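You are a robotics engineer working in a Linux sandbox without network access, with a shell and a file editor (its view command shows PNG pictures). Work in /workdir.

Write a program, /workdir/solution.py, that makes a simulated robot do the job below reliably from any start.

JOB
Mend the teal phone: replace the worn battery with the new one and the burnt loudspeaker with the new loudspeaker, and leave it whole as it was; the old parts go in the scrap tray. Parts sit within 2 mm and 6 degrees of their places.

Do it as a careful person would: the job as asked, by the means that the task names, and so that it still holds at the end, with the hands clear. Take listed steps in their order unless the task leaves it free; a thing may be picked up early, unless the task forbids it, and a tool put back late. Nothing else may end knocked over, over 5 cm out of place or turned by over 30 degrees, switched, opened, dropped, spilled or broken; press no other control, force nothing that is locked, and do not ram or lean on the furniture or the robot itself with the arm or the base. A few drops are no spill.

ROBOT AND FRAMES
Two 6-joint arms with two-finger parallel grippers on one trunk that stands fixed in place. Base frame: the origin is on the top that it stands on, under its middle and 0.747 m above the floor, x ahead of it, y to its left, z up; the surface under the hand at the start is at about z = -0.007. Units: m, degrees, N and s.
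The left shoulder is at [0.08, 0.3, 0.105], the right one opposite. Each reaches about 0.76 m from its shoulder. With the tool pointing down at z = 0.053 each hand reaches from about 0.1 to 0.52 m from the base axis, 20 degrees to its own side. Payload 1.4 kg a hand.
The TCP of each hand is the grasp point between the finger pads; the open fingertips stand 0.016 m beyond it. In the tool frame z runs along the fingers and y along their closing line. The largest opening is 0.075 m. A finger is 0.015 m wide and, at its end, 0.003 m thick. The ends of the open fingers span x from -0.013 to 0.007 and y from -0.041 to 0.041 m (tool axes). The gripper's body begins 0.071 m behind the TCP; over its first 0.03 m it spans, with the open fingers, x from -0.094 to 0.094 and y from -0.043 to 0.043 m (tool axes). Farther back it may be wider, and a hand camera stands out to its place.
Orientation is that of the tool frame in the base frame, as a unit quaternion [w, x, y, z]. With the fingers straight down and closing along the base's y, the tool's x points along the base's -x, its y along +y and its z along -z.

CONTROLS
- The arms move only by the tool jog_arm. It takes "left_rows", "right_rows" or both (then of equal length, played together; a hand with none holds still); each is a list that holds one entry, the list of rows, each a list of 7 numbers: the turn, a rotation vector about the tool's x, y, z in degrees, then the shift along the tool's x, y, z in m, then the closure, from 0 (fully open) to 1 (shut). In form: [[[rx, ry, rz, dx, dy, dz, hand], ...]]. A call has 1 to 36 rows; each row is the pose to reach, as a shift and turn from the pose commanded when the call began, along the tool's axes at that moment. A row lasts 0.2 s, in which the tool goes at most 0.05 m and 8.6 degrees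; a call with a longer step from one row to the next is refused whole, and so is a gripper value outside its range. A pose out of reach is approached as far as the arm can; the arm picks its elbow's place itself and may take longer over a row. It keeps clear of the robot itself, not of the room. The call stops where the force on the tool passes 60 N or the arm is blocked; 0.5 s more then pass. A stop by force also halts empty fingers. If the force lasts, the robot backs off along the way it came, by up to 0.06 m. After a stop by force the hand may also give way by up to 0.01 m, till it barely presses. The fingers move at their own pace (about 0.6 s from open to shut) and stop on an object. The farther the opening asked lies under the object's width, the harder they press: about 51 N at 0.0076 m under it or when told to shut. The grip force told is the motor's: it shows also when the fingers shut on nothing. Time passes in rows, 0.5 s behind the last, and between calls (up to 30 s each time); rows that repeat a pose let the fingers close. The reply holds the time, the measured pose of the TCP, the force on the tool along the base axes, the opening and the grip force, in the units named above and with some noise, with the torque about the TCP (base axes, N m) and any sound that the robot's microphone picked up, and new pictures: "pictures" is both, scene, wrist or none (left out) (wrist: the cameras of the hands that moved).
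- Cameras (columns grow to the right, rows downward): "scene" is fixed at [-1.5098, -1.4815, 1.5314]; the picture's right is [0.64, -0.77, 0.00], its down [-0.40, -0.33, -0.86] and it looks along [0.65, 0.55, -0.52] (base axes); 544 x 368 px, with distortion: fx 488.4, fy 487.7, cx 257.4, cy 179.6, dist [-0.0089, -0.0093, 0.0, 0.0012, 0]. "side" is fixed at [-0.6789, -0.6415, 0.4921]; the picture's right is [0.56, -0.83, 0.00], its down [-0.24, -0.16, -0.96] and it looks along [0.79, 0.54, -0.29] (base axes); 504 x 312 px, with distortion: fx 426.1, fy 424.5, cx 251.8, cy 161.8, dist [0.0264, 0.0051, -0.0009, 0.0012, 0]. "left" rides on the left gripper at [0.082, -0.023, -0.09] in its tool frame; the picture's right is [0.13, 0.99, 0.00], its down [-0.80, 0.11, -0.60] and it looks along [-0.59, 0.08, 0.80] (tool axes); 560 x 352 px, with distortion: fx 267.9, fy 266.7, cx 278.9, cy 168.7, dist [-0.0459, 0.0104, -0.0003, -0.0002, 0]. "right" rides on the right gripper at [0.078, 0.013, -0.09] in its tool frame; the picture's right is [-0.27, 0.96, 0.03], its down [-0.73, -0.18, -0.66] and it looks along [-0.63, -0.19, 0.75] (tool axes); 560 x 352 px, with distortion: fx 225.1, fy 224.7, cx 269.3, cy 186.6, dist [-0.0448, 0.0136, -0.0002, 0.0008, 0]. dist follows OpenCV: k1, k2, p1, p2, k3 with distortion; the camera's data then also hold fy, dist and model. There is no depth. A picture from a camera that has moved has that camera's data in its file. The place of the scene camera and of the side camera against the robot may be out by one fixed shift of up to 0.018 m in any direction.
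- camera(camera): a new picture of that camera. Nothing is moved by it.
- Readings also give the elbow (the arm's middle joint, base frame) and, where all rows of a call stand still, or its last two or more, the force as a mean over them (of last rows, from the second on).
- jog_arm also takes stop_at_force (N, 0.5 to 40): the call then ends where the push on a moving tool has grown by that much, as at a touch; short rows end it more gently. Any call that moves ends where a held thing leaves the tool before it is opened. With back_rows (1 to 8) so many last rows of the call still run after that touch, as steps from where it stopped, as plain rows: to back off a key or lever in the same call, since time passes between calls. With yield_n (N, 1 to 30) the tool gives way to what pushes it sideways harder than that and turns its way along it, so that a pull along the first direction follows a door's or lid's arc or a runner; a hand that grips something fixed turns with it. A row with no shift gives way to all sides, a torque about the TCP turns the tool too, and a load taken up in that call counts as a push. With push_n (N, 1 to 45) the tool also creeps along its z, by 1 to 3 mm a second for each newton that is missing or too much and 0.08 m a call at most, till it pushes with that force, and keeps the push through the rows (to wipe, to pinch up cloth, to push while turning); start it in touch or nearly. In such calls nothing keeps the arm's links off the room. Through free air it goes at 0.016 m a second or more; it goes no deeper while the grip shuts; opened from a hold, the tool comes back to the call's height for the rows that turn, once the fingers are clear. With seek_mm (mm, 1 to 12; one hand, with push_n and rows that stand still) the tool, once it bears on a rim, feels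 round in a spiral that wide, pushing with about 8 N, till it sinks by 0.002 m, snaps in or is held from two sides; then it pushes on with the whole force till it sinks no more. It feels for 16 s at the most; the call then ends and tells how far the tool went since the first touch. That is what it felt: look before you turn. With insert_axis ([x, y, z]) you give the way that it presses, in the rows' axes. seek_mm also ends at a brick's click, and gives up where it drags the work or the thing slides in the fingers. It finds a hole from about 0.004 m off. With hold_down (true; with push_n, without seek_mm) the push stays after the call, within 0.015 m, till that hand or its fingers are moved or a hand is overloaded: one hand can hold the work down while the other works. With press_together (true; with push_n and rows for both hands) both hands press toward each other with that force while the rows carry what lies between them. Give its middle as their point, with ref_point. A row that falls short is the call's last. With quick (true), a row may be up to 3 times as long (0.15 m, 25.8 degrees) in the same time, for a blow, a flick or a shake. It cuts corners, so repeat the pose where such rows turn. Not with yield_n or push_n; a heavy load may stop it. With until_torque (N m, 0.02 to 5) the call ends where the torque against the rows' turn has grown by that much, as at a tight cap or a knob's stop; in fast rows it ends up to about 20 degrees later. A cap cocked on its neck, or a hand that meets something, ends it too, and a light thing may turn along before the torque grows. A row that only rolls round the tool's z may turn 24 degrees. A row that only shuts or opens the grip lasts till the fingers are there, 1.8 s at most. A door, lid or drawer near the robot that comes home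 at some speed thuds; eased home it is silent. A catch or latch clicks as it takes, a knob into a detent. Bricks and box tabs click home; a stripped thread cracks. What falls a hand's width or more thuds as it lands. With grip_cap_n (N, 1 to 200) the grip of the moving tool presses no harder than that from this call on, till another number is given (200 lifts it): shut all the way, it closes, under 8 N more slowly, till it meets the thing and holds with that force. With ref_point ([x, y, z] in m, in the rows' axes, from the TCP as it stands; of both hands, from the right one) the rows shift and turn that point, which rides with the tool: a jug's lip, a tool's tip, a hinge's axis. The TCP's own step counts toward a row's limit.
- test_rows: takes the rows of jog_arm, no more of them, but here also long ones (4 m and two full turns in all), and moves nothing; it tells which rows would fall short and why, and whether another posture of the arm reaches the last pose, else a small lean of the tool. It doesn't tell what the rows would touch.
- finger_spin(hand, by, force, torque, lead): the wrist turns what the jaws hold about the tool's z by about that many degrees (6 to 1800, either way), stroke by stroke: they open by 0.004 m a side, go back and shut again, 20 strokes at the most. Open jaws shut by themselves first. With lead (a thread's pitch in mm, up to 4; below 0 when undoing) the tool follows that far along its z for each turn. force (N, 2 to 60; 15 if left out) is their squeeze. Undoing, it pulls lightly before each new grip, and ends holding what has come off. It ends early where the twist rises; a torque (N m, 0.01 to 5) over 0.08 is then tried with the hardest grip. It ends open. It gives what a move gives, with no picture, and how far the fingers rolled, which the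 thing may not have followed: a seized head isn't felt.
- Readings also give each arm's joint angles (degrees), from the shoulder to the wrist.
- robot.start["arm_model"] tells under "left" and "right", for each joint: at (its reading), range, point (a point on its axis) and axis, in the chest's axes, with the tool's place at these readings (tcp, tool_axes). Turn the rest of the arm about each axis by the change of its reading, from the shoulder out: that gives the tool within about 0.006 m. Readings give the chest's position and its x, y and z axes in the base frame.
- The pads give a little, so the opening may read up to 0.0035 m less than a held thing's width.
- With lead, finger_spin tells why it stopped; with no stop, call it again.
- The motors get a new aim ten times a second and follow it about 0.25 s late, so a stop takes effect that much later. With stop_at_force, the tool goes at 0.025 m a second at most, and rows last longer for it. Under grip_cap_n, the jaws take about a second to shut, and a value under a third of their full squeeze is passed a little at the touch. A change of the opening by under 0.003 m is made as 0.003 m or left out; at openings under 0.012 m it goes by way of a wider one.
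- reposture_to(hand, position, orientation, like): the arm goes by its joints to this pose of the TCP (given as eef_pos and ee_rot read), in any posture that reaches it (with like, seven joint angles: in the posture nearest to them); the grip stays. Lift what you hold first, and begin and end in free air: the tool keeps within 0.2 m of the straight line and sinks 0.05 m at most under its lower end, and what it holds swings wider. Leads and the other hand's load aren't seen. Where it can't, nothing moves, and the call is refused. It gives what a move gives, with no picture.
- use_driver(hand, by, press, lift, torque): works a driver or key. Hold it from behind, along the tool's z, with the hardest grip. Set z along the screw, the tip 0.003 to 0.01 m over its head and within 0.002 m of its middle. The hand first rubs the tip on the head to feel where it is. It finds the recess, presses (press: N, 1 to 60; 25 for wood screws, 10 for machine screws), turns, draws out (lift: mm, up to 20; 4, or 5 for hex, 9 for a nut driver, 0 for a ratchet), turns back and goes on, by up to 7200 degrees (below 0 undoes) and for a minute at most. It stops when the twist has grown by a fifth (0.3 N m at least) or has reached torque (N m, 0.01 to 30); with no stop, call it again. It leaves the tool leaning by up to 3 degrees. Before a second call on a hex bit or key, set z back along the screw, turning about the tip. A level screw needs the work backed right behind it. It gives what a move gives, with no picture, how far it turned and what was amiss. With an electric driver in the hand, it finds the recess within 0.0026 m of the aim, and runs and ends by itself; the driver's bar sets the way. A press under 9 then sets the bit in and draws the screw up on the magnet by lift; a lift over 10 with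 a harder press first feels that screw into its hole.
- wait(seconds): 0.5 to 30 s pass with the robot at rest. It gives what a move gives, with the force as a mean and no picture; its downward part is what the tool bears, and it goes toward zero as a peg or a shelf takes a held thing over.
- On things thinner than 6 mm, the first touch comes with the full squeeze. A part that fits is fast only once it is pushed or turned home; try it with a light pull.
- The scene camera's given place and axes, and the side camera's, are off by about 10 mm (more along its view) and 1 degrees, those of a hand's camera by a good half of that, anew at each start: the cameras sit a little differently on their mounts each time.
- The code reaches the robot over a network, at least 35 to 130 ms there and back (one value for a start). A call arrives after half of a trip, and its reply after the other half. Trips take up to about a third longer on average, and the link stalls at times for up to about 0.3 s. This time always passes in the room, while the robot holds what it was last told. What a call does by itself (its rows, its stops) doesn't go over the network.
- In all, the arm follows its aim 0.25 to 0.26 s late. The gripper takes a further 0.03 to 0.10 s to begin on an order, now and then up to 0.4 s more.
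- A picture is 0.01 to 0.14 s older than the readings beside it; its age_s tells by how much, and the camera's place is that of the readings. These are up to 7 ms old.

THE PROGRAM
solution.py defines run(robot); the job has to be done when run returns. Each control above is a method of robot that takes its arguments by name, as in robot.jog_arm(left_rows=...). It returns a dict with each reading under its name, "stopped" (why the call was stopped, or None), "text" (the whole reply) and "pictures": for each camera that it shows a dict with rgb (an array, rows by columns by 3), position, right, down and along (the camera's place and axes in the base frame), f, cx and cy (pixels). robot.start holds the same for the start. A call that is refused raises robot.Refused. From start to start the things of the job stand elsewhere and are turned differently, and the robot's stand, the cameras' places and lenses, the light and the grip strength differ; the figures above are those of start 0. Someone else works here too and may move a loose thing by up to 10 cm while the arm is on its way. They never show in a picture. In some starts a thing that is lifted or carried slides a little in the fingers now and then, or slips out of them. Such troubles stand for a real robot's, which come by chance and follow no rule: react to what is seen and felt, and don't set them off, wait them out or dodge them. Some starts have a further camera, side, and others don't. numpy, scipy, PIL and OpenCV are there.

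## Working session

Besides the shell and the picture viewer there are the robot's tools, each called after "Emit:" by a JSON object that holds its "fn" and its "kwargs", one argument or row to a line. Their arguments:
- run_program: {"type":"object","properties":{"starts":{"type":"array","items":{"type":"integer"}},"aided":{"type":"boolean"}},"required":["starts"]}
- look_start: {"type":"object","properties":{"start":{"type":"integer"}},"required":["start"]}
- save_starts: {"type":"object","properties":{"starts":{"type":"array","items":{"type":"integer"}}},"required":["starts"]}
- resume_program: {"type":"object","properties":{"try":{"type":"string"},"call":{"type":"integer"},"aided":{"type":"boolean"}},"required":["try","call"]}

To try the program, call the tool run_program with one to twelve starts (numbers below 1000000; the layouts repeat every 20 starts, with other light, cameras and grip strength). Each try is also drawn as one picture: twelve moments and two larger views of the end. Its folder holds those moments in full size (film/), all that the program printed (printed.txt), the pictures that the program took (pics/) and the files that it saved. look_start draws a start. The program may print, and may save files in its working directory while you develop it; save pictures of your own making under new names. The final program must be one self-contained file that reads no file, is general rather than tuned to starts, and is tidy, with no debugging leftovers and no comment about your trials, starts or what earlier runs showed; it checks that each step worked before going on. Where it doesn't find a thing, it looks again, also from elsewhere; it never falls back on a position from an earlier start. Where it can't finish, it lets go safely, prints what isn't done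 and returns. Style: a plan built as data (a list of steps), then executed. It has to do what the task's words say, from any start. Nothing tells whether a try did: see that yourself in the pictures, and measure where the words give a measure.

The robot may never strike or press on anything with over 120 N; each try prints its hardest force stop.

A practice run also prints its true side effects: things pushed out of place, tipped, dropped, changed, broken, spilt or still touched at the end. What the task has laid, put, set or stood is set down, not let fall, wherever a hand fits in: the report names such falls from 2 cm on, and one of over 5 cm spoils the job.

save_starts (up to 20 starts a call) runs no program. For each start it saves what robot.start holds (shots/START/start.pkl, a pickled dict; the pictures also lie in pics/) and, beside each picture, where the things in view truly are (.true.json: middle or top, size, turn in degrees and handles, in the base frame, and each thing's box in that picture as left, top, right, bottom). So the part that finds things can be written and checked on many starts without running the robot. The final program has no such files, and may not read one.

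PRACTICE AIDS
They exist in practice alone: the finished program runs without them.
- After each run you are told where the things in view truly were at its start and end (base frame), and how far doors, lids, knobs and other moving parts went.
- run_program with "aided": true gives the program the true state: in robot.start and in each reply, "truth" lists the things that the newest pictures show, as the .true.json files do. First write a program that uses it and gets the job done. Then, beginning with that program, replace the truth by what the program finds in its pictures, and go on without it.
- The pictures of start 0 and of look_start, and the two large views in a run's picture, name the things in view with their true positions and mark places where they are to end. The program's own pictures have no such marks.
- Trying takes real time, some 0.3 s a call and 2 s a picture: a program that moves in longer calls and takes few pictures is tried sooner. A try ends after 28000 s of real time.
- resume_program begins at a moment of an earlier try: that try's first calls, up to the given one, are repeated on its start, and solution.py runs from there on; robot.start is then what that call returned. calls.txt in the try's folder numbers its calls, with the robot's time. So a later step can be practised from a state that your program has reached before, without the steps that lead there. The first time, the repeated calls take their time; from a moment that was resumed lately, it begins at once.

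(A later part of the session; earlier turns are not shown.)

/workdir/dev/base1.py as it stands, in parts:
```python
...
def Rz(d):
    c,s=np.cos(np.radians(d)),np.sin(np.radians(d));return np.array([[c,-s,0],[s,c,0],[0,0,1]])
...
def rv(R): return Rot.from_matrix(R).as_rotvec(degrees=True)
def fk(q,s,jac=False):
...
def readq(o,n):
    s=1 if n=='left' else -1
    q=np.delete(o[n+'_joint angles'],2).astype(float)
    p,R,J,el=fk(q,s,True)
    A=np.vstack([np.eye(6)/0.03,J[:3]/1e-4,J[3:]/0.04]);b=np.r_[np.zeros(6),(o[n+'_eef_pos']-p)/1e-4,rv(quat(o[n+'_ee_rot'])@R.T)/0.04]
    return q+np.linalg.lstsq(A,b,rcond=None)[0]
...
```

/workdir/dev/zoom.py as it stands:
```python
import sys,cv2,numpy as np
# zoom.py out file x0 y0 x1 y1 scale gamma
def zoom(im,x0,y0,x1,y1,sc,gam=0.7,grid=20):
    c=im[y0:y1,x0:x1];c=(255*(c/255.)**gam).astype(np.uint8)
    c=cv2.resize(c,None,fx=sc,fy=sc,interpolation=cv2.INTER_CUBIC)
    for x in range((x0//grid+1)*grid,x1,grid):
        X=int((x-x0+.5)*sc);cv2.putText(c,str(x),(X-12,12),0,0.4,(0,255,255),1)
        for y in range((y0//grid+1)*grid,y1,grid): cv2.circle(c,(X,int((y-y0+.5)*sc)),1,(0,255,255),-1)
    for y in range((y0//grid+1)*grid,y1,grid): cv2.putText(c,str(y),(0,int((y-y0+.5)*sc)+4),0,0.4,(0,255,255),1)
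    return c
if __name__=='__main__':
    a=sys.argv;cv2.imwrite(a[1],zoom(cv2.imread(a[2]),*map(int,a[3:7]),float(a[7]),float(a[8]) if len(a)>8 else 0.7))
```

```bash
cd /workdir; cat > dev/vis0.py <<'E'
import cv2,numpy as np
from base1 import *
def pose(R=np.eye(3),p=(0,0,0)):
    T=np.eye(4);T[:3,:3]=R;T[:3,3]=p;return T
def twist(x): return pose(cv2.Rodrigues(np.radians(np.asarray(x[3:6],float)))[0],x[:3])
def tf(T,P): return P@T[:3,:3].T+T[:3,3]
inv=np.linalg.inv
class View:
    def __init__(s,pic,q=None,side=1):
        s.rgb=pic['rgb'];s.f=np.array([pic['f'],pic.get('fy',pic['f'])]);s.c=np.array([pic['cx'],pic['cy']]);s.dist=np.array(pic['dist'],float)
        U,_,V=np.linalg.svd(np.array([pic['right'],pic['down'],pic['along']]).T)
        s.T=pose(U@V,np.array(pic['position'])*1e3)
        s.img=cv2.GaussianBlur(s.rgb.astype(np.float32),(0,0),0.7)
        if q is not None:
            p,R=fk(q,side);s.tool=pose(R,p*1e3);s.mount=inv(s.tool)@s.T;s.q=q
    def project(s,P):
        x=P[...,0]/P[...,2];y=P[...,1]/P[...,2];r=x*x+y*y;k1,k2,p1,p2,k3=s.dist
        d=1+r*(k1+r*(k2+r*k3))
        return np.stack([x*d+2*p1*x*y+p2*(r+2*x*x),y*d+p1*(r+2*y*y)+2*p2*x*y],-1)*s.f+s.c
    def sample(s,uv):
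        sh=uv.shape[:-1];m=uv.reshape(sh[0],-1,2).astype(np.float32)
        return cv2.remap(s.img,m,None,cv2.INTER_LINEAR,borderMode=cv2.BORDER_REPLICATE).reshape(*sh,3)
    def inside(s,uv,m=3):
        h,w=s.rgb.shape[:2];return (uv[...,0]>m)&(uv[...,0]<w-1-m)&(uv[...,1]>m)&(uv[...,1]<h-1-m)
    def normals(s,P,T):
        uv=s.project(P);t=s.project(P+T*0.1)-uv;t/=np.linalg.norm(t,axis=-1,keepdims=True)+1e-12
        return uv,np.stack([t[...,1],-t[...,0]],-1)
    def search(s,uv,n,r):
        o=np.arange(-r-1,r+1.01,0.5);t=np.stack([-n[:,1],n[:,0]],-1)
        pr=s.sample(uv[:,None,None]+o[None,:,None,None]*n[:,None,None]+np.array([-1,0,1.])[None,None,:,None]*t[:,None,None]).mean(2)
        g=np.linalg.norm(pr[:,2:]-pr[:,:-2],axis=-1);o=o[1:-1]
        a,b,c=g[:,:-2],g[:,1:-1],g[:,2:];pk=(b>=a)&(b>c)
        off=o[1:-1]+0.25*(a-c)/np.minimum(a-2*b+c,-1e-6)
        sc=np.where(pk,b/(b+8)*np.exp(-0.5*(o[1:-1]/r)**2),0);i=sc.argmax(1);k=np.arange(len(uv))
        ok=(sc[k,i]>0)&s.inside(uv)
        return np.where(ok,off[k,i],0),np.where(ok,b[k,i],0)
def fit(view,model,x,sig,radii,x0=None):
    x=np.array(x,float);x0=x.copy() if x0 is None else x0;sig=np.array(sig,float)
    for r in radii:
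        uv,n=view.normals(*model(x));off,g=view.search(uv,n,r);w0=(g/(g+6))**2
        J=np.stack([((view.project(model(x+d*1e-3)[0])-uv)*n).sum(1)/1e-3 for d in np.eye(len(x))],1)
        dx=np.zeros(len(x))
        for sc in(r,r/2,r/4,max(.3,r/6),max(.3,r/6)):
            e=off-J@dx;w=w0/(1+(e/sc)**2)**2/0.4**2
            H=J.T@(J*w[:,None])+np.diag(sig**-2.);dx=np.linalg.solve(H,J.T@(w*off)+(x0-x)/sig**2)
        x=x+dx
    e=off-J@dx
    return x,dict(uv=uv+n*off[:,None],n=n,e=e,g=g,good=(abs(e)<0.7)&(g>3),cov=inv(H),ins=view.inside(uv))
def polyline(V,counts):
    P=[];T=[]
    for a,b,k in zip(V[:-1],V[1:],counts):
        if k==0: continue
        t=(np.arange(k)+1)/(k+1);P.append(a+t[:,None]*(b-a));T.append(np.tile((b-a)/np.linalg.norm(b-a),(k,1)))
    return np.vstack(P),np.vstack(T)
def draw(view,sets,sc=3,box=None,gam=0.7):
    im=(255*(view.rgb[...,::-1]/255.)**gam).astype(np.uint8);im=cv2.resize(im,None,fx=sc,fy=sc,interpolation=cv2.INTER_CUBIC)
    for uv,col in sets:
        for p in uv:
            if abs(p).max()<5000: cv2.circle(im,tuple(np.round(((p+.5)*sc-.5)*16).astype(int)),12,col,-1,cv2.LINE_AA,4)
    if box: im=im[int(box[1]*sc):int(box[3]*sc),int(box[0]*sc):int(box[2]*sc)]
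    return im[::-1,::-1]
def fingers(V,gap):
    P,T=polyline(V,[24,9,1,3,26]);P=P+[0,gap/2,0];m=np.array([1,-1,1])
    return np.vstack([P,P*m]),np.vstack([T,-T*m])
def fit_mount(v,V,gap):
    P,T=fingers(V,gap);M=inv(v.mount)
    gx=cv2.Sobel(cv2.GaussianBlur(v.img,(0,0),1.5),-1,1,0)/8;gy=cv2.Sobel(cv2.GaussianBlur(v.img,(0,0),1.5),-1,0,1)/8
    G=np.stack(np.meshgrid(np.arange(-14,14.1,1),np.arange(-14,14.1,1),np.arange(-15,15.1,2.5)),-1).reshape(-1,3)
    Pc=tf(M,P);_,n=v.normals(Pc,T@M[:3,:3].T);uv=v.project(Pc[None]+G[:,None]);ins=v.inside(uv)
    i=np.clip(np.round(uv[...,1]).astype(int),0,351);j=np.clip(np.round(uv[...,0]).astype(int),0,559)
    g=np.linalg.norm(gx[i,j]*n[:,0,None]+gy[i,j]*n[:,1,None],axis=-1);s=(g/(g+5)*ins).sum(1)
    def model(x):
        A=twist(x)@M;return tf(A,P),T@A[:3,:3].T
    return fit(v,model,np.r_[G[s.argmax()],0,0,0],[5,5,5,.6,.6,.6],[6,4,3,2,1.5],np.zeros(6))
E
cat > dev/fingfit.py <<'E'
import pickle,glob
from vis0 import *
from scipy.optimize import least_squares
L=pickle.load(open('../runs/005_start0/log.pkl','rb'))
F=[e for e in L if e['tag']=='fing']
mk=lambda e:View(e['o']['pictures'][e['n']],e['q'],1 if e['n']=='left' else -1)
vl,vr=mk(F[0]),mk(F[7])
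obs={'C':[(104,300),(508,306),(141,275),(490,248)],'B':[(203,201),(420,222),(196,207),(381,175)],'A':[(227,162),(389,179.5),(215,174),(352,145)],'a':[(232,164),(383,180),(220,174),(347.5,148)],'D':[(232,177),(376,195),(226.5,187),(348,160)]}
def res(x):
    r=[]
    for i,o in enumerate(obs.values()):
        for k,(v,sg) in enumerate([(vl,-1),(vl,1),(vr,-1),(vr,1)]):
            X=(x[12+3*i:15+3*i]+[0,37.6,0])*[1,sg,1]
            r+=list(v.project(tf(twist(x[6*(k//2):6*(k//2)+6])@inv(v.mount),X))-o[k])
    return np.r_[r,x[:12]/np.tile([4,4,4,.5,.5,.5],2),x[22]*3]
r=least_squares(res,np.zeros(27));print(r.x[:12].round(1),r.x[12:].reshape(-1,3).round(1),r.fun.round(1))
V=r.x[12:].reshape(-1,3);V=np.vstack([V,V[4]+[-22,0,-55]])
groups=[]
for f in sorted(glob.glob('../shots/*/start.pkl')):
    d=pickle.load(open(f,'rb'))
    for n in('left','right'): groups.append([(View(d['pictures'][n],readq(d,n),1 if n=='left' else -1),d[n+'_finger_gap']*1e3)])
groups+=[[(mk(e),e['gap']*1e3) for e in F[:4]],[(mk(e),e['gap']*1e3) for e in F[7:11]]]
for it in range(5):
    H=np.eye(18)*1e-3;b=np.zeros(18);X=[];goods=[]
    for gr in groups:
        A=[];B=[];E=[];x=None
        for v,gap in gr:
            x1,d=fit_mount(v,V,gap);x=x1 if x is None else x
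            goods.append(d['good'].sum()/d['ins'].sum())
            if goods[-1]<(0.45 if it<2 else 0.75): continue
            def rr(V,x): return ((v.project(tf(twist(x)@inv(v.mount),fingers(V,gap)[0]))-d['uv'])*d['n']).sum(1)
            if it<2:
                P,T=fingers(V,gap);M=twist(x)@inv(v.mount);uv,n=v.normals(tf(M,P),T@M[:3,:3].T);off,g=v.search(uv,n,8);d['uv']=uv+n*off[:,None];d['g']=g
            e=rr(V,x);w=(d['g']>4)/(1+(e/(3 if it<2 else .4))**2)/0.4
            A.append(np.stack([(rr(V+dd.reshape(6,3)*1e-3,x)-e)*1e3*w for dd in np.eye(18)],1));B.append(np.stack([(rr(V,x+dd*1e-3)-e)*1e3*w for dd in np.eye(6)],1));E.append(e*w)
        if not A: continue
        sg=np.array([4,4,4,.5,.5,.5]);A=np.vstack(A+[np.zeros((6,18))]);B=np.vstack(B+[np.diag(1/sg)]);E=np.concatenate(E+[x/sg])
        Pj=A-B@np.linalg.lstsq(B,A,rcond=None)[0];H+=Pj.T@Pj;b-=Pj.T@E;X.append(x)
    H[17,17]+=1e3
    V=V+np.linalg.solve(H,b).reshape(6,3);X=np.array(X)
    print(len(X),np.median(goods),V.round(2).tolist(),X.mean(0).round(2),X.std(0).round(2),abs(X).max(0).round(1))
print(np.sqrt(np.diag(inv(H))).round(2).reshape(6,3));print(np.round(goods,2))
for gr in groups[-2:]:
    for v,gap in gr:
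        x,d=fit_mount(v,V,gap);print(gap,x.round(2),tf(twist(x)@inv(v.mount),np.array([0,0,16.])).round(2),d['e'][d['good']].std())
v,gap=groups[-2][0];x,d=fit_mount(v,V,gap)
cv2.imwrite('/tmp/a.png',draw(v,[(v.project(tf(twist(x)@inv(v.mount),fingers(V,gap)[0])),(0,0,255))]))
E
cd dev; time python3 fingfit.py
```

```text
[ 9.7  3.6 -0.4  0.8 -2.  -0.7 -8.  -1.4  3.2 -0.   1.6  0.9] [[ -4.6  33.5 -46.3]
 [  5.    8.8 -12. ]
 [  8.1   2.   11.7]
 [  6.2  -0.1  13. ]
 [ -2.6  -0.4  12.7]] [-1.2 -3.4 -0.4  2.7 -1.3  4.6 -2.2 -1.6 -0.1  2.2  0.3 -2.6  0.1 -0.2  0.2  0.3  0.6  1.3  0.3 -1.   0.5 -1.   1.2  0.2  0.3  1.2  0.1 -0.7  0.4 -0.6  1.3 -0.4  0.2  3.1  0.3 -2.5  0.  -2.7  1.1
  1.3  2.4  0.9 -0.1  1.5 -4.1 -1.4 -2.  -0.3  0.8 -0.   3.3  1.8 -0.3]
96 0.6111111111111112 [[3.16, 28.03, -55.68], [5.34, 7.66, -12.74], [4.82, 3.81, 10.29], [8.88, 0.42, 15.64], [-4.45, -0.6, 13.83], [-40.05, 0.27, -42.26]] [ 0.55  0.22  5.64  0.72 -0.03 -0.07] [3.68 3.71 6.31 0.76 0.36 1.32] [10.8 11.7 21.3  2.3  1.   2.4]
100 0.7142857142857143 [[5.64, 29.41, -62.71], [7.2, 6.84, -11.89], [6.59, 2.44, 15.11], [8.56, 0.51, 15.1], [-3.24, -0.97, 14.79], [-52.05, 1.52, -42.26]] [ 0.43 -0.22  1.13  0.31 -0.02 -0.07] [4.04 3.26 6.21 0.4  0.2  0.46] [11.7  9.8 18.7  1.3  0.5  1.2]
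98 0.8650793650793651 [[5.67, 29.5, -64.58], [6.4, 7.12, -12.33], [5.92, 2.26, 17.1], [7.67, 0.33, 14.8], [-4.88, -0.74, 14.58], [-55.76, 2.29, -42.26]] [ 0.47  1.08  0.27  0.14 -0.06 -0.02] [4.78 3.01 6.47 0.35 0.67 0.37] [13.1 10.2 19.1  1.   1.2  1. ]
99 0.8634516129032258 [[6.27, 24.23, -52.99], [6.29, 7.29, -12.39], [5.91, 2.25, 17.42], [7.35, 0.28, 15.16], [-5.61, -0.68, 14.1], [-57.03, 2.64, -42.26]] [ 0.76  0.17  0.18 -0.04 -0.13  0.02] [4.27 2.98 6.57 0.37 0.36 0.35] [12.   9.2 19.5  0.9  1.   1.1]
99 0.9206349206349206 [[6.14, 9.67, -17.76], [6.17, 7.37, -12.38], [5.9, 2.1, 18.15], [6.57, 0.26, 15.37], [-5.97, -0.68, 13.7], [-57.55, 2.77, -42.26]] [ 0.81  0.26  0.26 -0.02 -0.15  0.02] [3.9  2.96 6.62 0.37 0.34 0.35] [11.1  9.2 19.6  0.9  0.9  1.1]
[[ 0.43  8.32 20.01]
 [ 0.42  0.06  0.42]
 [ 0.43  0.56  3.29]
 [ 2.22  0.19  0.53]
 [ 0.44  0.07  0.46]
 [ 0.61  0.06  0.03]]
[0.93 0.91 0.92 0.93 0.91 0.93 0.9  0.9  0.88 0.92 0.75 0.94 0.94 0.95 0.88 0.94 0.94 0.94 0.92 0.93 0.9  0.94 0.89 0.91 0.91 0.9  0.9  0.91 0.9  0.92 0.9  0.91 0.94 0.94 0.88 0.93 0.9  0.93 0.89
 0.93 0.94 0.92 0.91 0.92 0.92 0.91 0.87 0.94 0.94 0.94 0.9  0.93 0.94 0.91 0.9  0.93 0.84 0.94 0.92 0.9  0.88 0.91 0.93 0.9  0.94 0.92 0.95 0.94 0.89 0.94 0.94 0.94 0.94 0.95 0.87 0.94 0.91 0.95
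 0.91 0.94 0.92 0.92 0.79 0.92 0.92 0.93 0.92 0.91 0.91 0.93 0.94 0.9  0.93 0.88 0.9  0.93 0.94 0.93 0.93 0.92 0.94 0.73 0.94 0.93 0.95 0.93]
75.2 [ 4.64  2.12 -0.78  0.19  0.02 -0.09] [ 14.1    4.88 134.92] 0.15788119328834113
60.0 [ 4.31  2.09 -1.14  0.25  0.06 -0.14] [ 14.02   4.78 134.64] 0.17644280172525484
44.8 [ 3.82  2.05 -1.58  0.19  0.17 -0.19] [ 13.96   4.78 133.91] 0.1627878077691471
30.0 [ 3.65  1.09  0.4  -0.15  0.42 -0.02] [ 14.42   4.79 135.73] 0.22100539803447455
75.2 [-4.01 -1.84  1.77 -0.4  -0.36  0.22] [  7.49 -11.59 132.96] 0.1407654264449998
60.0 [-3.75 -1.92  1.64 -0.47 -0.44  0.28] [  7.49 -11.53 132.63] 0.162583902238778
44.8 [-3.8  -1.67  0.69 -0.39 -0.46  0.2 ] [  7.43 -11.54 132.02] 0.15626382727027618
30.0 [-3.85 -1.19  1.26 -0.1  -0.44  0.26] [  7.46 -11.77 132.5 ] 0.16428155638913547
real	1m20.809s
user	1m13.833s
sys	0m6.995s
```

View /tmp/a.png

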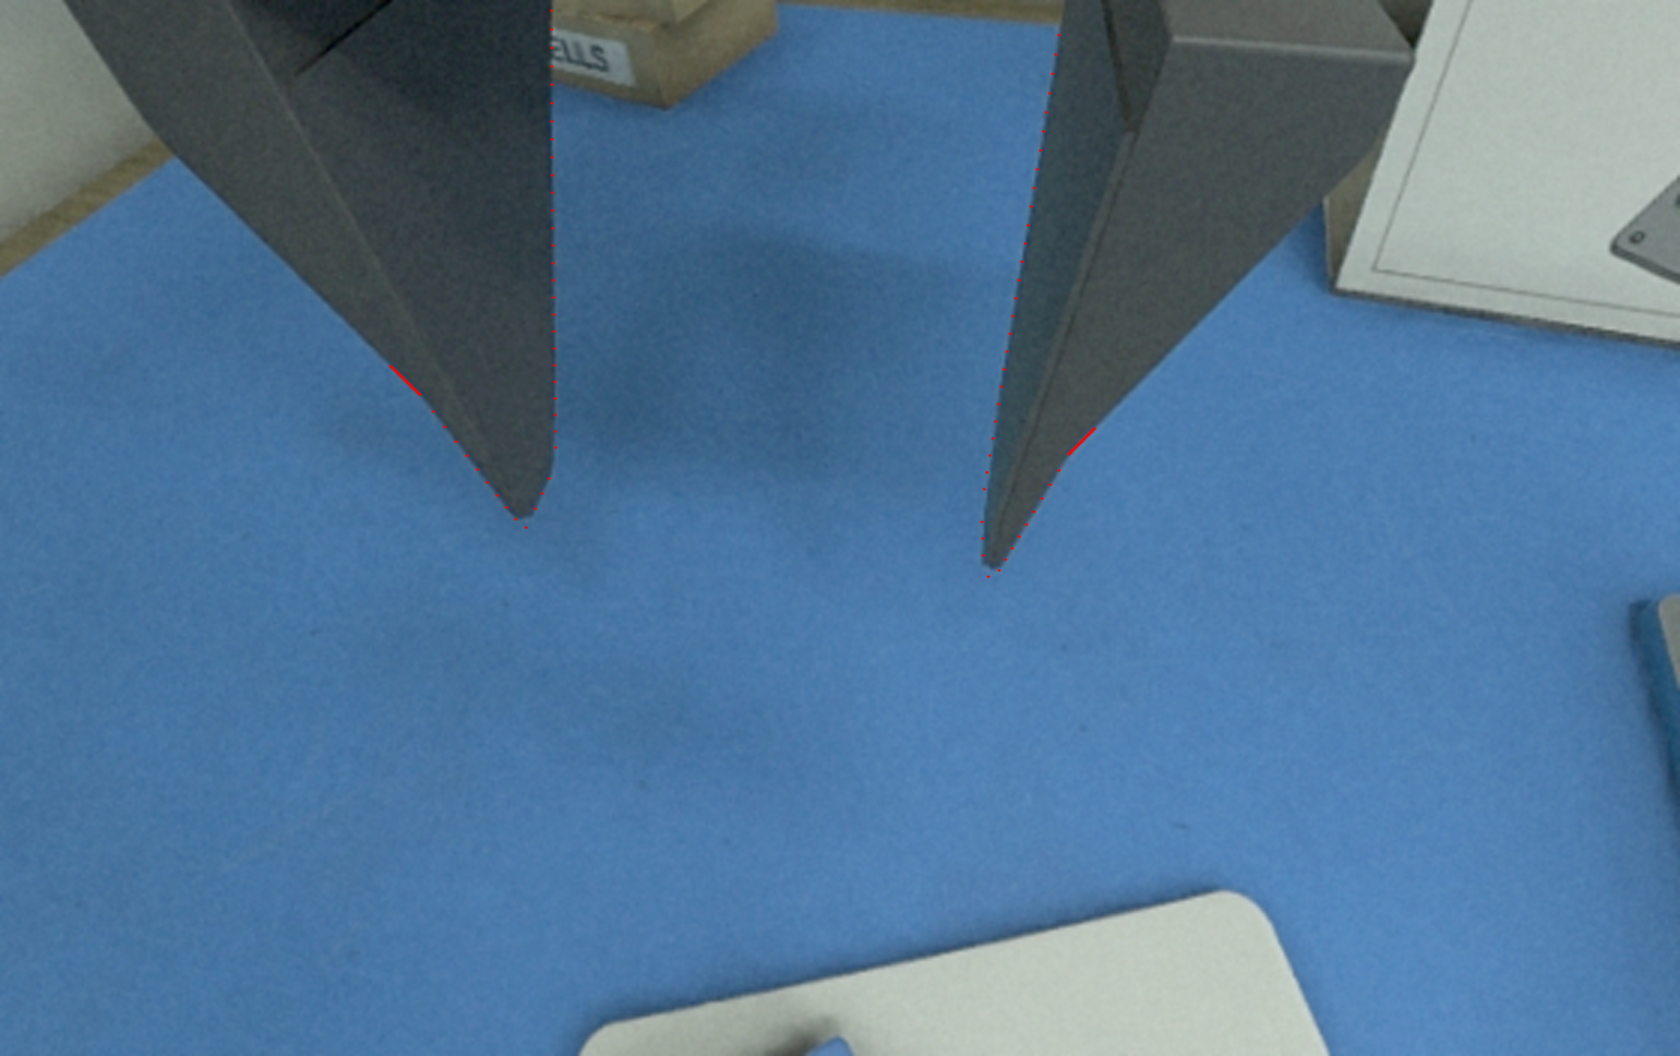

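```bash
cd /workdir/dev; sed -i 's/^V=r.x\[12:\].*/V=np.array([[6.2,22.5,-49],[6.2,7.35,-12.4],[6.2,2.5,15.5],[6.4,0.2,15.5],[-6,-0.6,13.8],[-57.5,2.7,-42.2]])/; s/H\[17,17\]+=1e3/H[17,17]+=1e5;H[2,2]+=1e5;c=np.zeros(18);c[8]=1;c[11]=-1;H+=1e4*np.outer(c,c);c=np.zeros(18);c[6]=1;c[9]=-1;H+=1e4*np.outer(c,c)/; s/for it in range(5)/for it in range(2,6)/' fingfit.py; python3 fingfit.py | tail -22; cd ..; python3 dev/zoom.py /tmp/a.png runs/003_start0/pics/027_left.png 90 0 370 280 5; python3 dev/zoom.py /tmp/b.png runs/003_start0/pics/029_left.png 150 0 400 340 4.5
```

```text
  1.3  2.4  0.9 -0.1  1.5 -4.1 -1.4 -2.  -0.3  0.8 -0.   3.3  1.8 -0.3]
100 0.9444444444444444 [[6.21, 22.64, -49.0], [6.22, 7.32, -12.35], [6.06, 2.57, 15.12], [6.26, 0.1, 15.12], [-6.1, -0.69, 13.43], [-57.55, 2.78, -42.2]] [ 0.81 -0.22  0.32 -0.24 -0.15  0.01] [3.84 3.01 6.59 0.37 0.35 0.37] [11.   8.8 19.5  0.9  1.   1.2]
100 0.9523809523809523 [[6.07, 22.78, -49.0], [6.18, 7.33, -12.3], [6.0, 2.63, 14.94], [6.2, 0.05, 14.94], [-6.17, -0.71, 13.3], [-57.76, 2.84, -42.2]] [ 0.83  0.2   0.26 -0.02 -0.16  0.01] [3.74 3.02 6.59 0.37 0.37 0.38] [10.7  9.2 19.5  0.9  1.   1.2]
100 0.9523809523809523 [[6.01, 22.84, -49.0], [6.15, 7.35, -12.26], [5.94, 2.69, 14.89], [6.14, 0.03, 14.89], [-6.24, -0.71, 13.28], [-57.87, 2.87, -42.2]] [ 0.83  0.21  0.26 -0.02 -0.16  0.01] [3.74 3.03 6.59 0.37 0.37 0.38] [10.8  9.3 19.6  0.9  1.   1.2]
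100 0.9523809523809523 [[6.01, 22.84, -49.0], [6.17, 7.34, -12.28], [5.94, 2.71, 14.8], [6.13, 0.0, 14.8], [-6.25, -0.72, 13.23], [-57.84, 2.87, -42.2]] [ 0.83  0.21  0.26 -0.01 -0.16  0.01] [3.76 3.03 6.59 0.37 0.37 0.38] [10.9  9.3 19.6  0.9  1.   1.2]
[[0.42 0.22 0.  ]
 [0.41 0.05 0.42]
 [0.43 0.06 0.44]
 [0.43 0.06 0.44]
 [0.44 0.06 0.44]
 [0.6  0.06 0.  ]]
[0.98 0.96 0.93 0.95 0.95 0.98 0.95 0.94 0.9  0.96 0.79 0.98 0.98 0.98 0.9  0.98 0.95 0.98 0.94 0.95 0.92 0.97 0.9  0.98 0.96 0.93 0.96 0.94 0.94 0.95 0.96 0.96 0.96 0.97 0.9  0.94 0.95 0.96 0.93
 0.98 0.98 0.96 0.94 0.95 0.94 0.94 0.93 0.96 0.94 0.95 0.97 0.96 0.97 0.92 0.94 0.98 0.89 0.97 0.94 0.92 0.93 0.95 0.98 0.92 0.91 0.95 0.98 0.97 0.94 0.97 0.94 0.97 0.97 0.98 0.93 0.97 0.94 0.98
 0.94 0.97 0.96 0.98 0.88 0.97 0.96 0.94 0.91 0.96 0.92 0.95 0.95 0.95 0.94 0.9  0.95 0.95 0.98 0.96 0.98 0.94 0.98 0.76 0.98 0.94 0.94 0.94]
75.2 [ 4.41  1.98 -0.67  0.11  0.09 -0.2 ] [ 14.02   4.92 135.01] 0.13586845079080068
60.0 [ 4.22  1.86 -1.02  0.13  0.09 -0.17] [ 14.01   4.82 134.75] 0.14537445696366968
44.8 [ 3.86  1.93 -1.52  0.11  0.13 -0.26] [ 13.93   4.83 133.97] 0.16991649795469418
30.0 [ 4.27  1.81 -1.93  0.11 -0.08 -0.13] [ 13.86   4.87 133.5 ] 0.17358436855654472
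75.2 [-3.9  -2.13  1.83 -0.52 -0.39  0.29] [  7.55 -11.58 133.04] 0.16339260559441715
60.0 [-3.71 -1.95  1.68 -0.48 -0.44  0.34] [  7.54 -11.52 132.67] 0.16997248087136166
44.8 [-3.96 -1.81  0.73 -0.47 -0.38  0.27] [  7.47 -11.5  132.06] 0.1484970059497404
30.0 [-3.94 -1.61  1.51 -0.28 -0.38  0.34] [  7.52 -11.75 132.76] 0.1793183375154558
```

View /tmp/a.png

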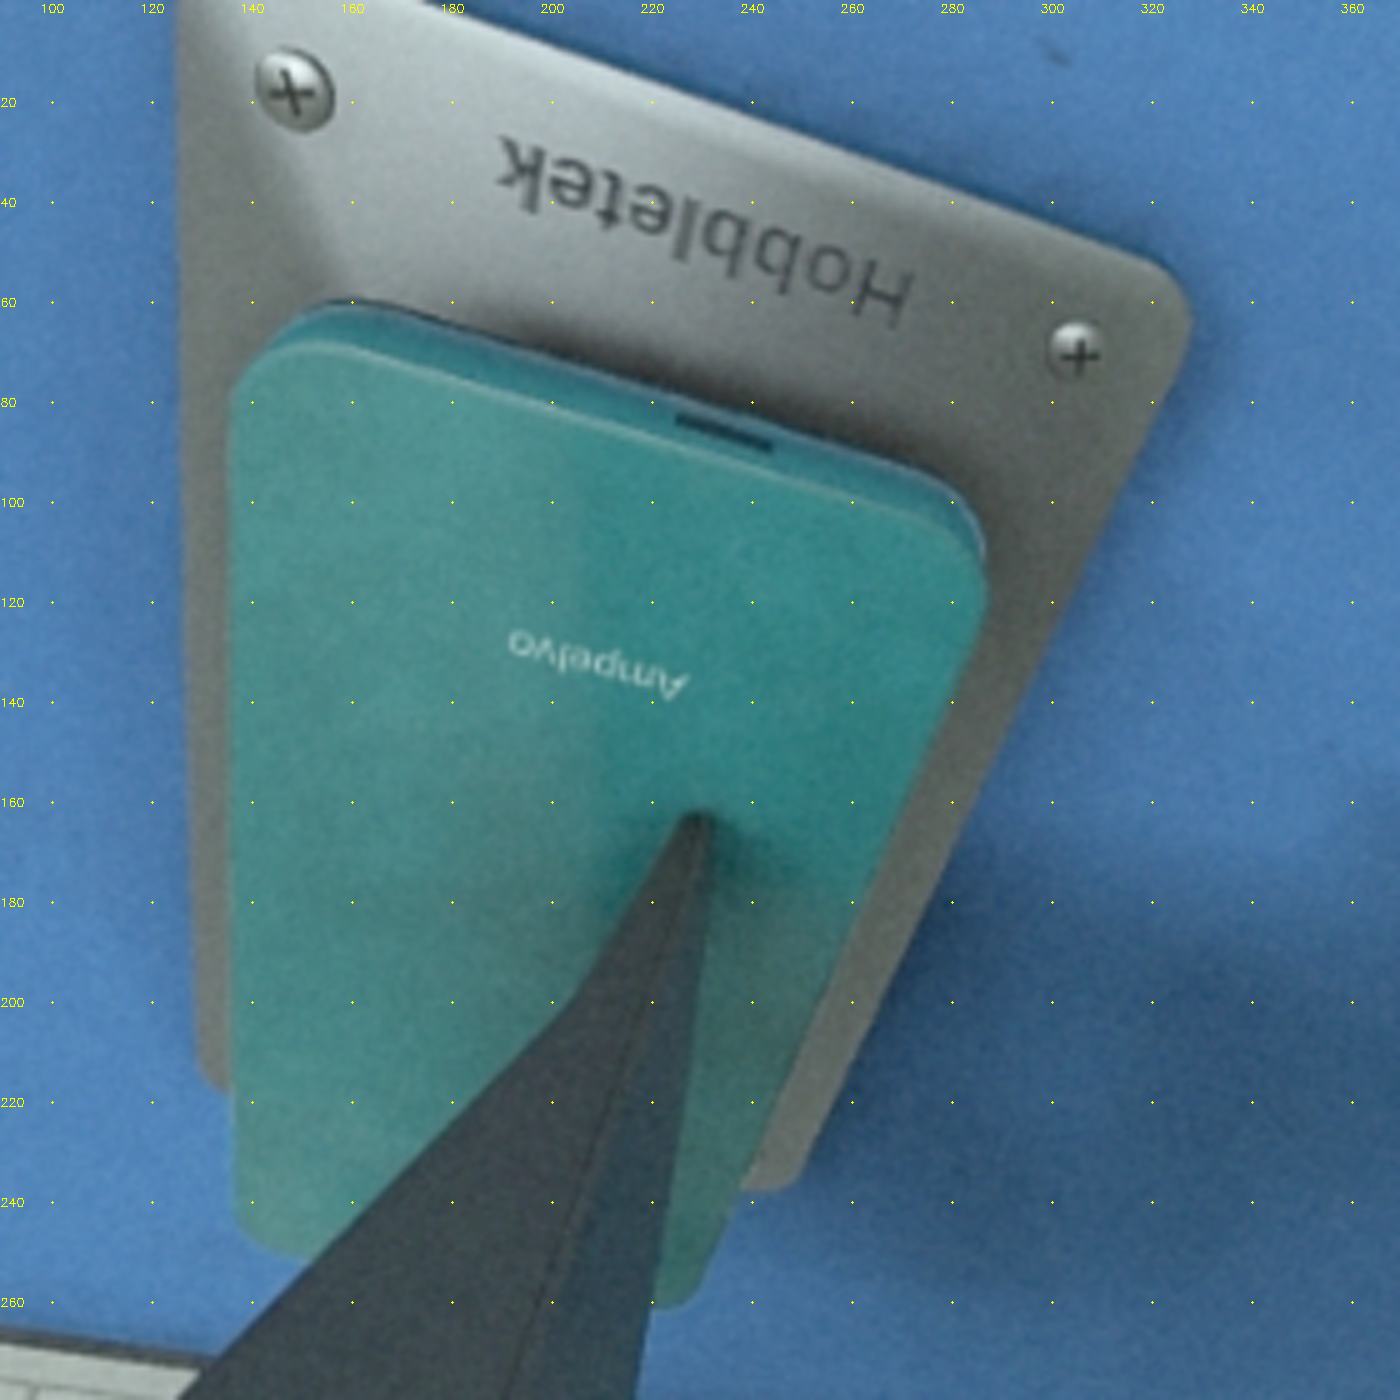

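View /tmp/b.png

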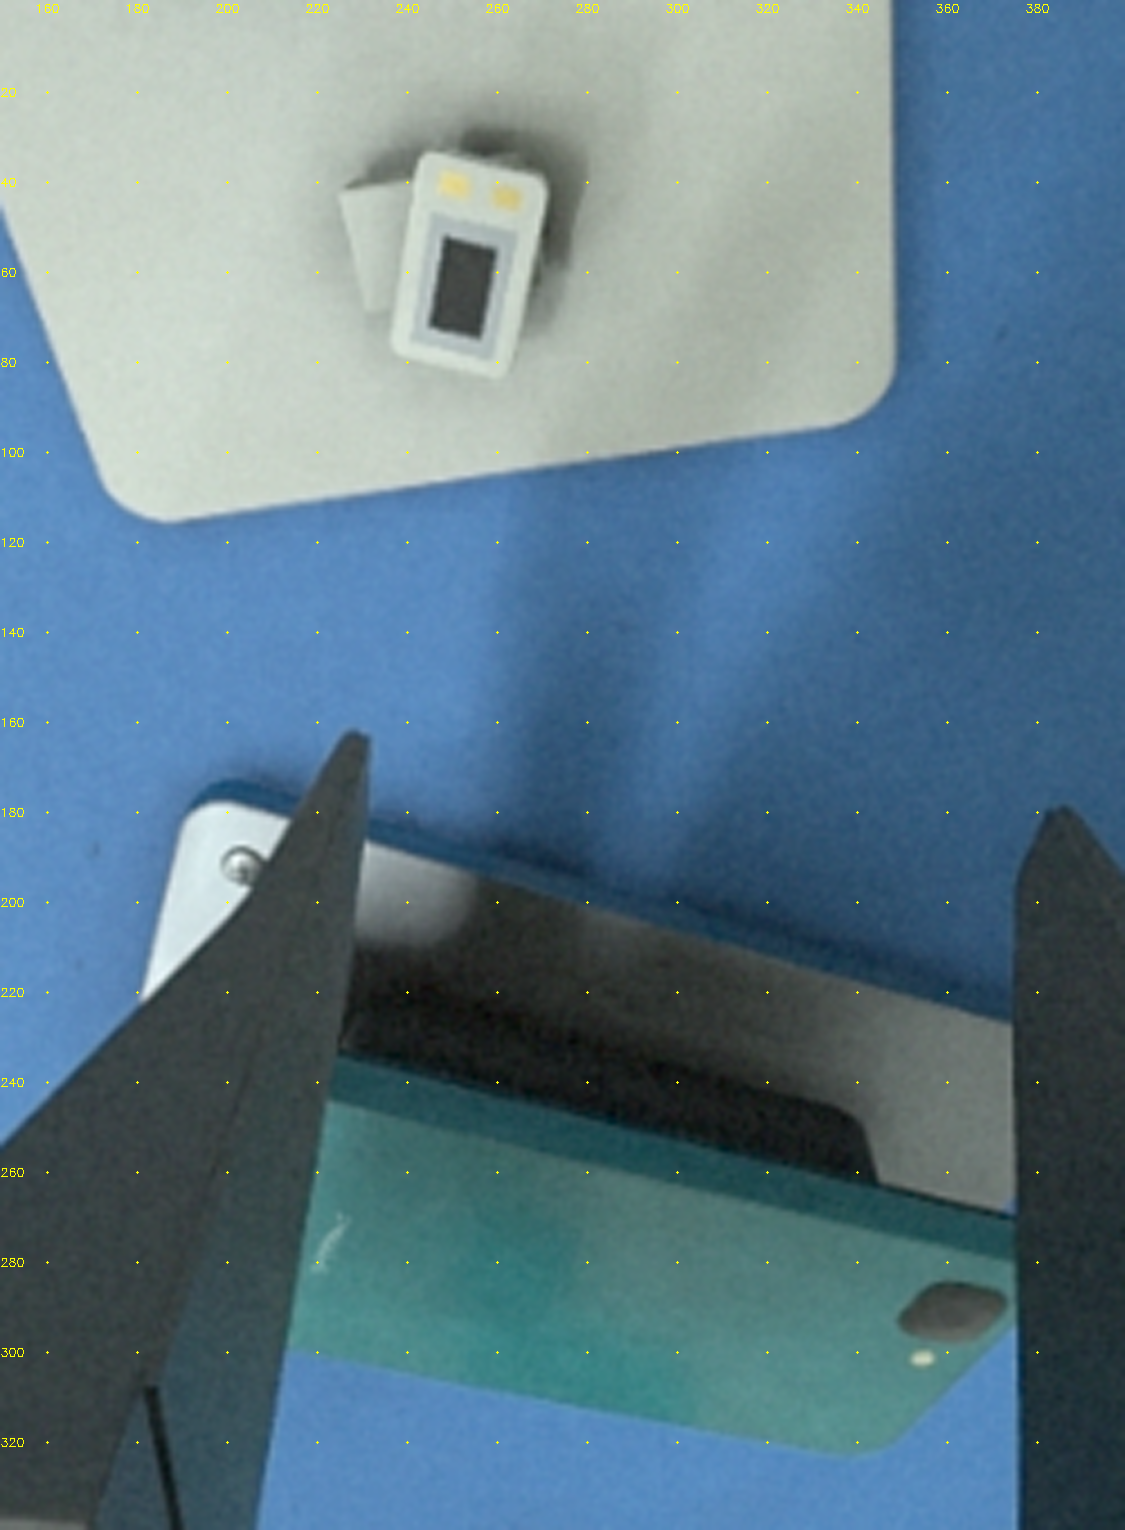

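```bash
cd /workdir/dev; cat >> vis0.py <<'E'
FV=np.array([[6.01, 22.84, -49.0], [6.17, 7.34, -12.28], [5.94, 2.71, 14.8], [6.13, 0.0, 14.8], [-6.25, -0.72, 13.23], [-57.84, 2.87, -42.2]])
def finger_mask(v,M,gap,grow=3):
    m=np.zeros(v.rgb.shape[:2],np.uint8)
    V=np.vstack([[6,26,-64],FV,[-80,4,-66]])+[0,gap/2,0]
    for sg in(1,-1):
        uv=v.project(tf(M,V*[1,sg,1]));uv=np.vstack([uv,[uv[-1,0],600],[uv[0,0],600]])
        cv2.fillPoly(m,[np.round(uv).astype(np.int32)],1)
    return cv2.dilate(m,np.ones((2*grow+1,2*grow+1),np.uint8))>0
def rrect(cx,cy,lx,ly,r,z,n):
    nx,ny,nc=n;P=[];T=[]
    for k in range(4):
        a=k*np.pi/2;o=np.array([np.cos(a),np.sin(a)]);t=np.array([-o[1],o[0]]);d,h,m=(lx/2,ly/2-r,ny) if k%2==0 else (ly/2,lx/2-r,nx)
        s=((np.arange(m)+.5)/m*2-1)*h;P.append(o*d+s[:,None]*t);T.append(np.tile(t,(m,1)))
        b=a+(np.arange(nc)+.5)/max(nc,1)*np.pi/2;P.append(o*(d-r)+t*h+r*np.c_[np.cos(b),np.sin(b)]);T.append(np.c_[-np.sin(b),np.cos(b)])
    P=np.vstack(P)+[cx,cy];T=np.vstack(T)
    return np.c_[P,np.full(len(P),z)],np.c_[T,np.zeros(len(P))]
def hidden(P,eye,box,margin=1):
    cx,cy,lx,ly,r,z1,z0=box;h=np.zeros(len(P),bool)
    for z in(z1,(z0+z1)/2,z0):
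        t=(z-P[:,2])/(eye[2]-P[:,2]);X=P+(eye-P)*t[:,None]
        d=np.maximum(abs(X[:,:2]-[cx,cy])-[lx/2-r,ly/2-r],0);h|=(np.hypot(*d.T)<r+margin)&(t>1e-4)
    return h
def masked(v,m,uv):
    return m[np.clip(np.round(uv[:,1]).astype(int),0,m.shape[0]-1),np.clip(np.round(uv[:,0]).astype(int),0,m.shape[1]-1)]|~v.inside(uv)
def ortho(v,A,xr,yr,z,sc):
    X,Y=np.meshgrid(np.arange(xr[1],xr[0],-1/sc),np.arange(yr[1],yr[0],-1/sc),indexing='ij')
    uv=v.project(tf(A,np.stack([X,Y,X*0+z],-1))).astype(np.float32)
    return cv2.remap(v.rgb,uv,None,cv2.INTER_CUBIC)
def vec(T): return np.r_[T[:3,3],rv(T[:3,:3])]
E
cat > ph0.py <<'E'
import pickle
from vis0 import *
L=pickle.load(open('../runs/005_start0/log.pkl','rb'))
mk=lambda e:View(e['o']['pictures'][e['n']],e['q'],1 if e['n']=='left' else -1)
F=[e for e in L if e['tag']=='fing'];v=mk(F[0]);x,d=fit_mount(v,FV,75.2);CM=twist(x);M=CM@inv(v.mount)
W=pose(Rz(-10),(350,38,33.5))
E=[e for e in L if e['tag'] in('st','wait') and e['o']['pictures']]
Vs=[mk(e) for e in E]+[View(o['pictures']['left']) for t,o in pickle.load(open('../runs/003_start0/log.pkl','rb')) if 'left' in o['pictures']]
def geo(g):
    parts=[rrect(0,0,131,g[0],g[1],0,(30,14,4)),rrect(0,0,131,g[0],g[1],-g[2],(30,14,4)),rrect(g[3],g[4],g[5],g[6],g[7],g[8],(30,16,3)),rrect(g[9],g[10],g[11],g[12],g[13],0,(3,3,1))]
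    return np.vstack([p[0] for p in parts]),np.vstack([p[1] for p in parts]),np.concatenate([[i]*len(p[0]) for i,p in enumerate(parts)])
g=np.array([62,8,8.3,0,0,165,95,7,-35.5,52,18,14,14,4.])
def track(v,A,g,radii,use=(0,1,2,3)):
    P,T,k=geo(g);eye=inv(A)[:3,3]
    ok=~masked(v,finger_mask(v,M,75.2),v.project(tf(A,P)))&np.isin(k,use)
    ok&=(k!=1)|(((eye-P)[:,0]*T[:,1]-(eye-P)[:,1]*T[:,0])>15)
    ok&=(k!=2)|~hidden(P,eye,(0,0,131,62,8,0,-10),2)
    def model(x):
        B=A@twist(x);return tf(B,P[ok]),T[ok]@B[:3,:3].T
    x,d=fit(v,model,np.zeros(6),[10,10,10,3,3,3],radii);d['ok']=ok
    return A@twist(x),d
if __name__=='__main__':
    v=Vs[0];A=CM@inv(v.T)@W
    A1,d=track(v,A,g,[20,15,10,6,4],(0,));A1,d=track(v,A1,g,[4,3,2],(0,))
    print(vec(inv(A)@A1))
    cv2.imwrite('/tmp/a.png',draw(v,[(v.project(tf(A,geo(g)[0])),(0,0,255)),(v.project(tf(A1,geo(g)[0])),(0,255,255))]))
E
python3 ph0.py
```

```text
[-8.84363352 -6.73032095 19.51743004 -0.3637179   5.854283    0.81193499]
```

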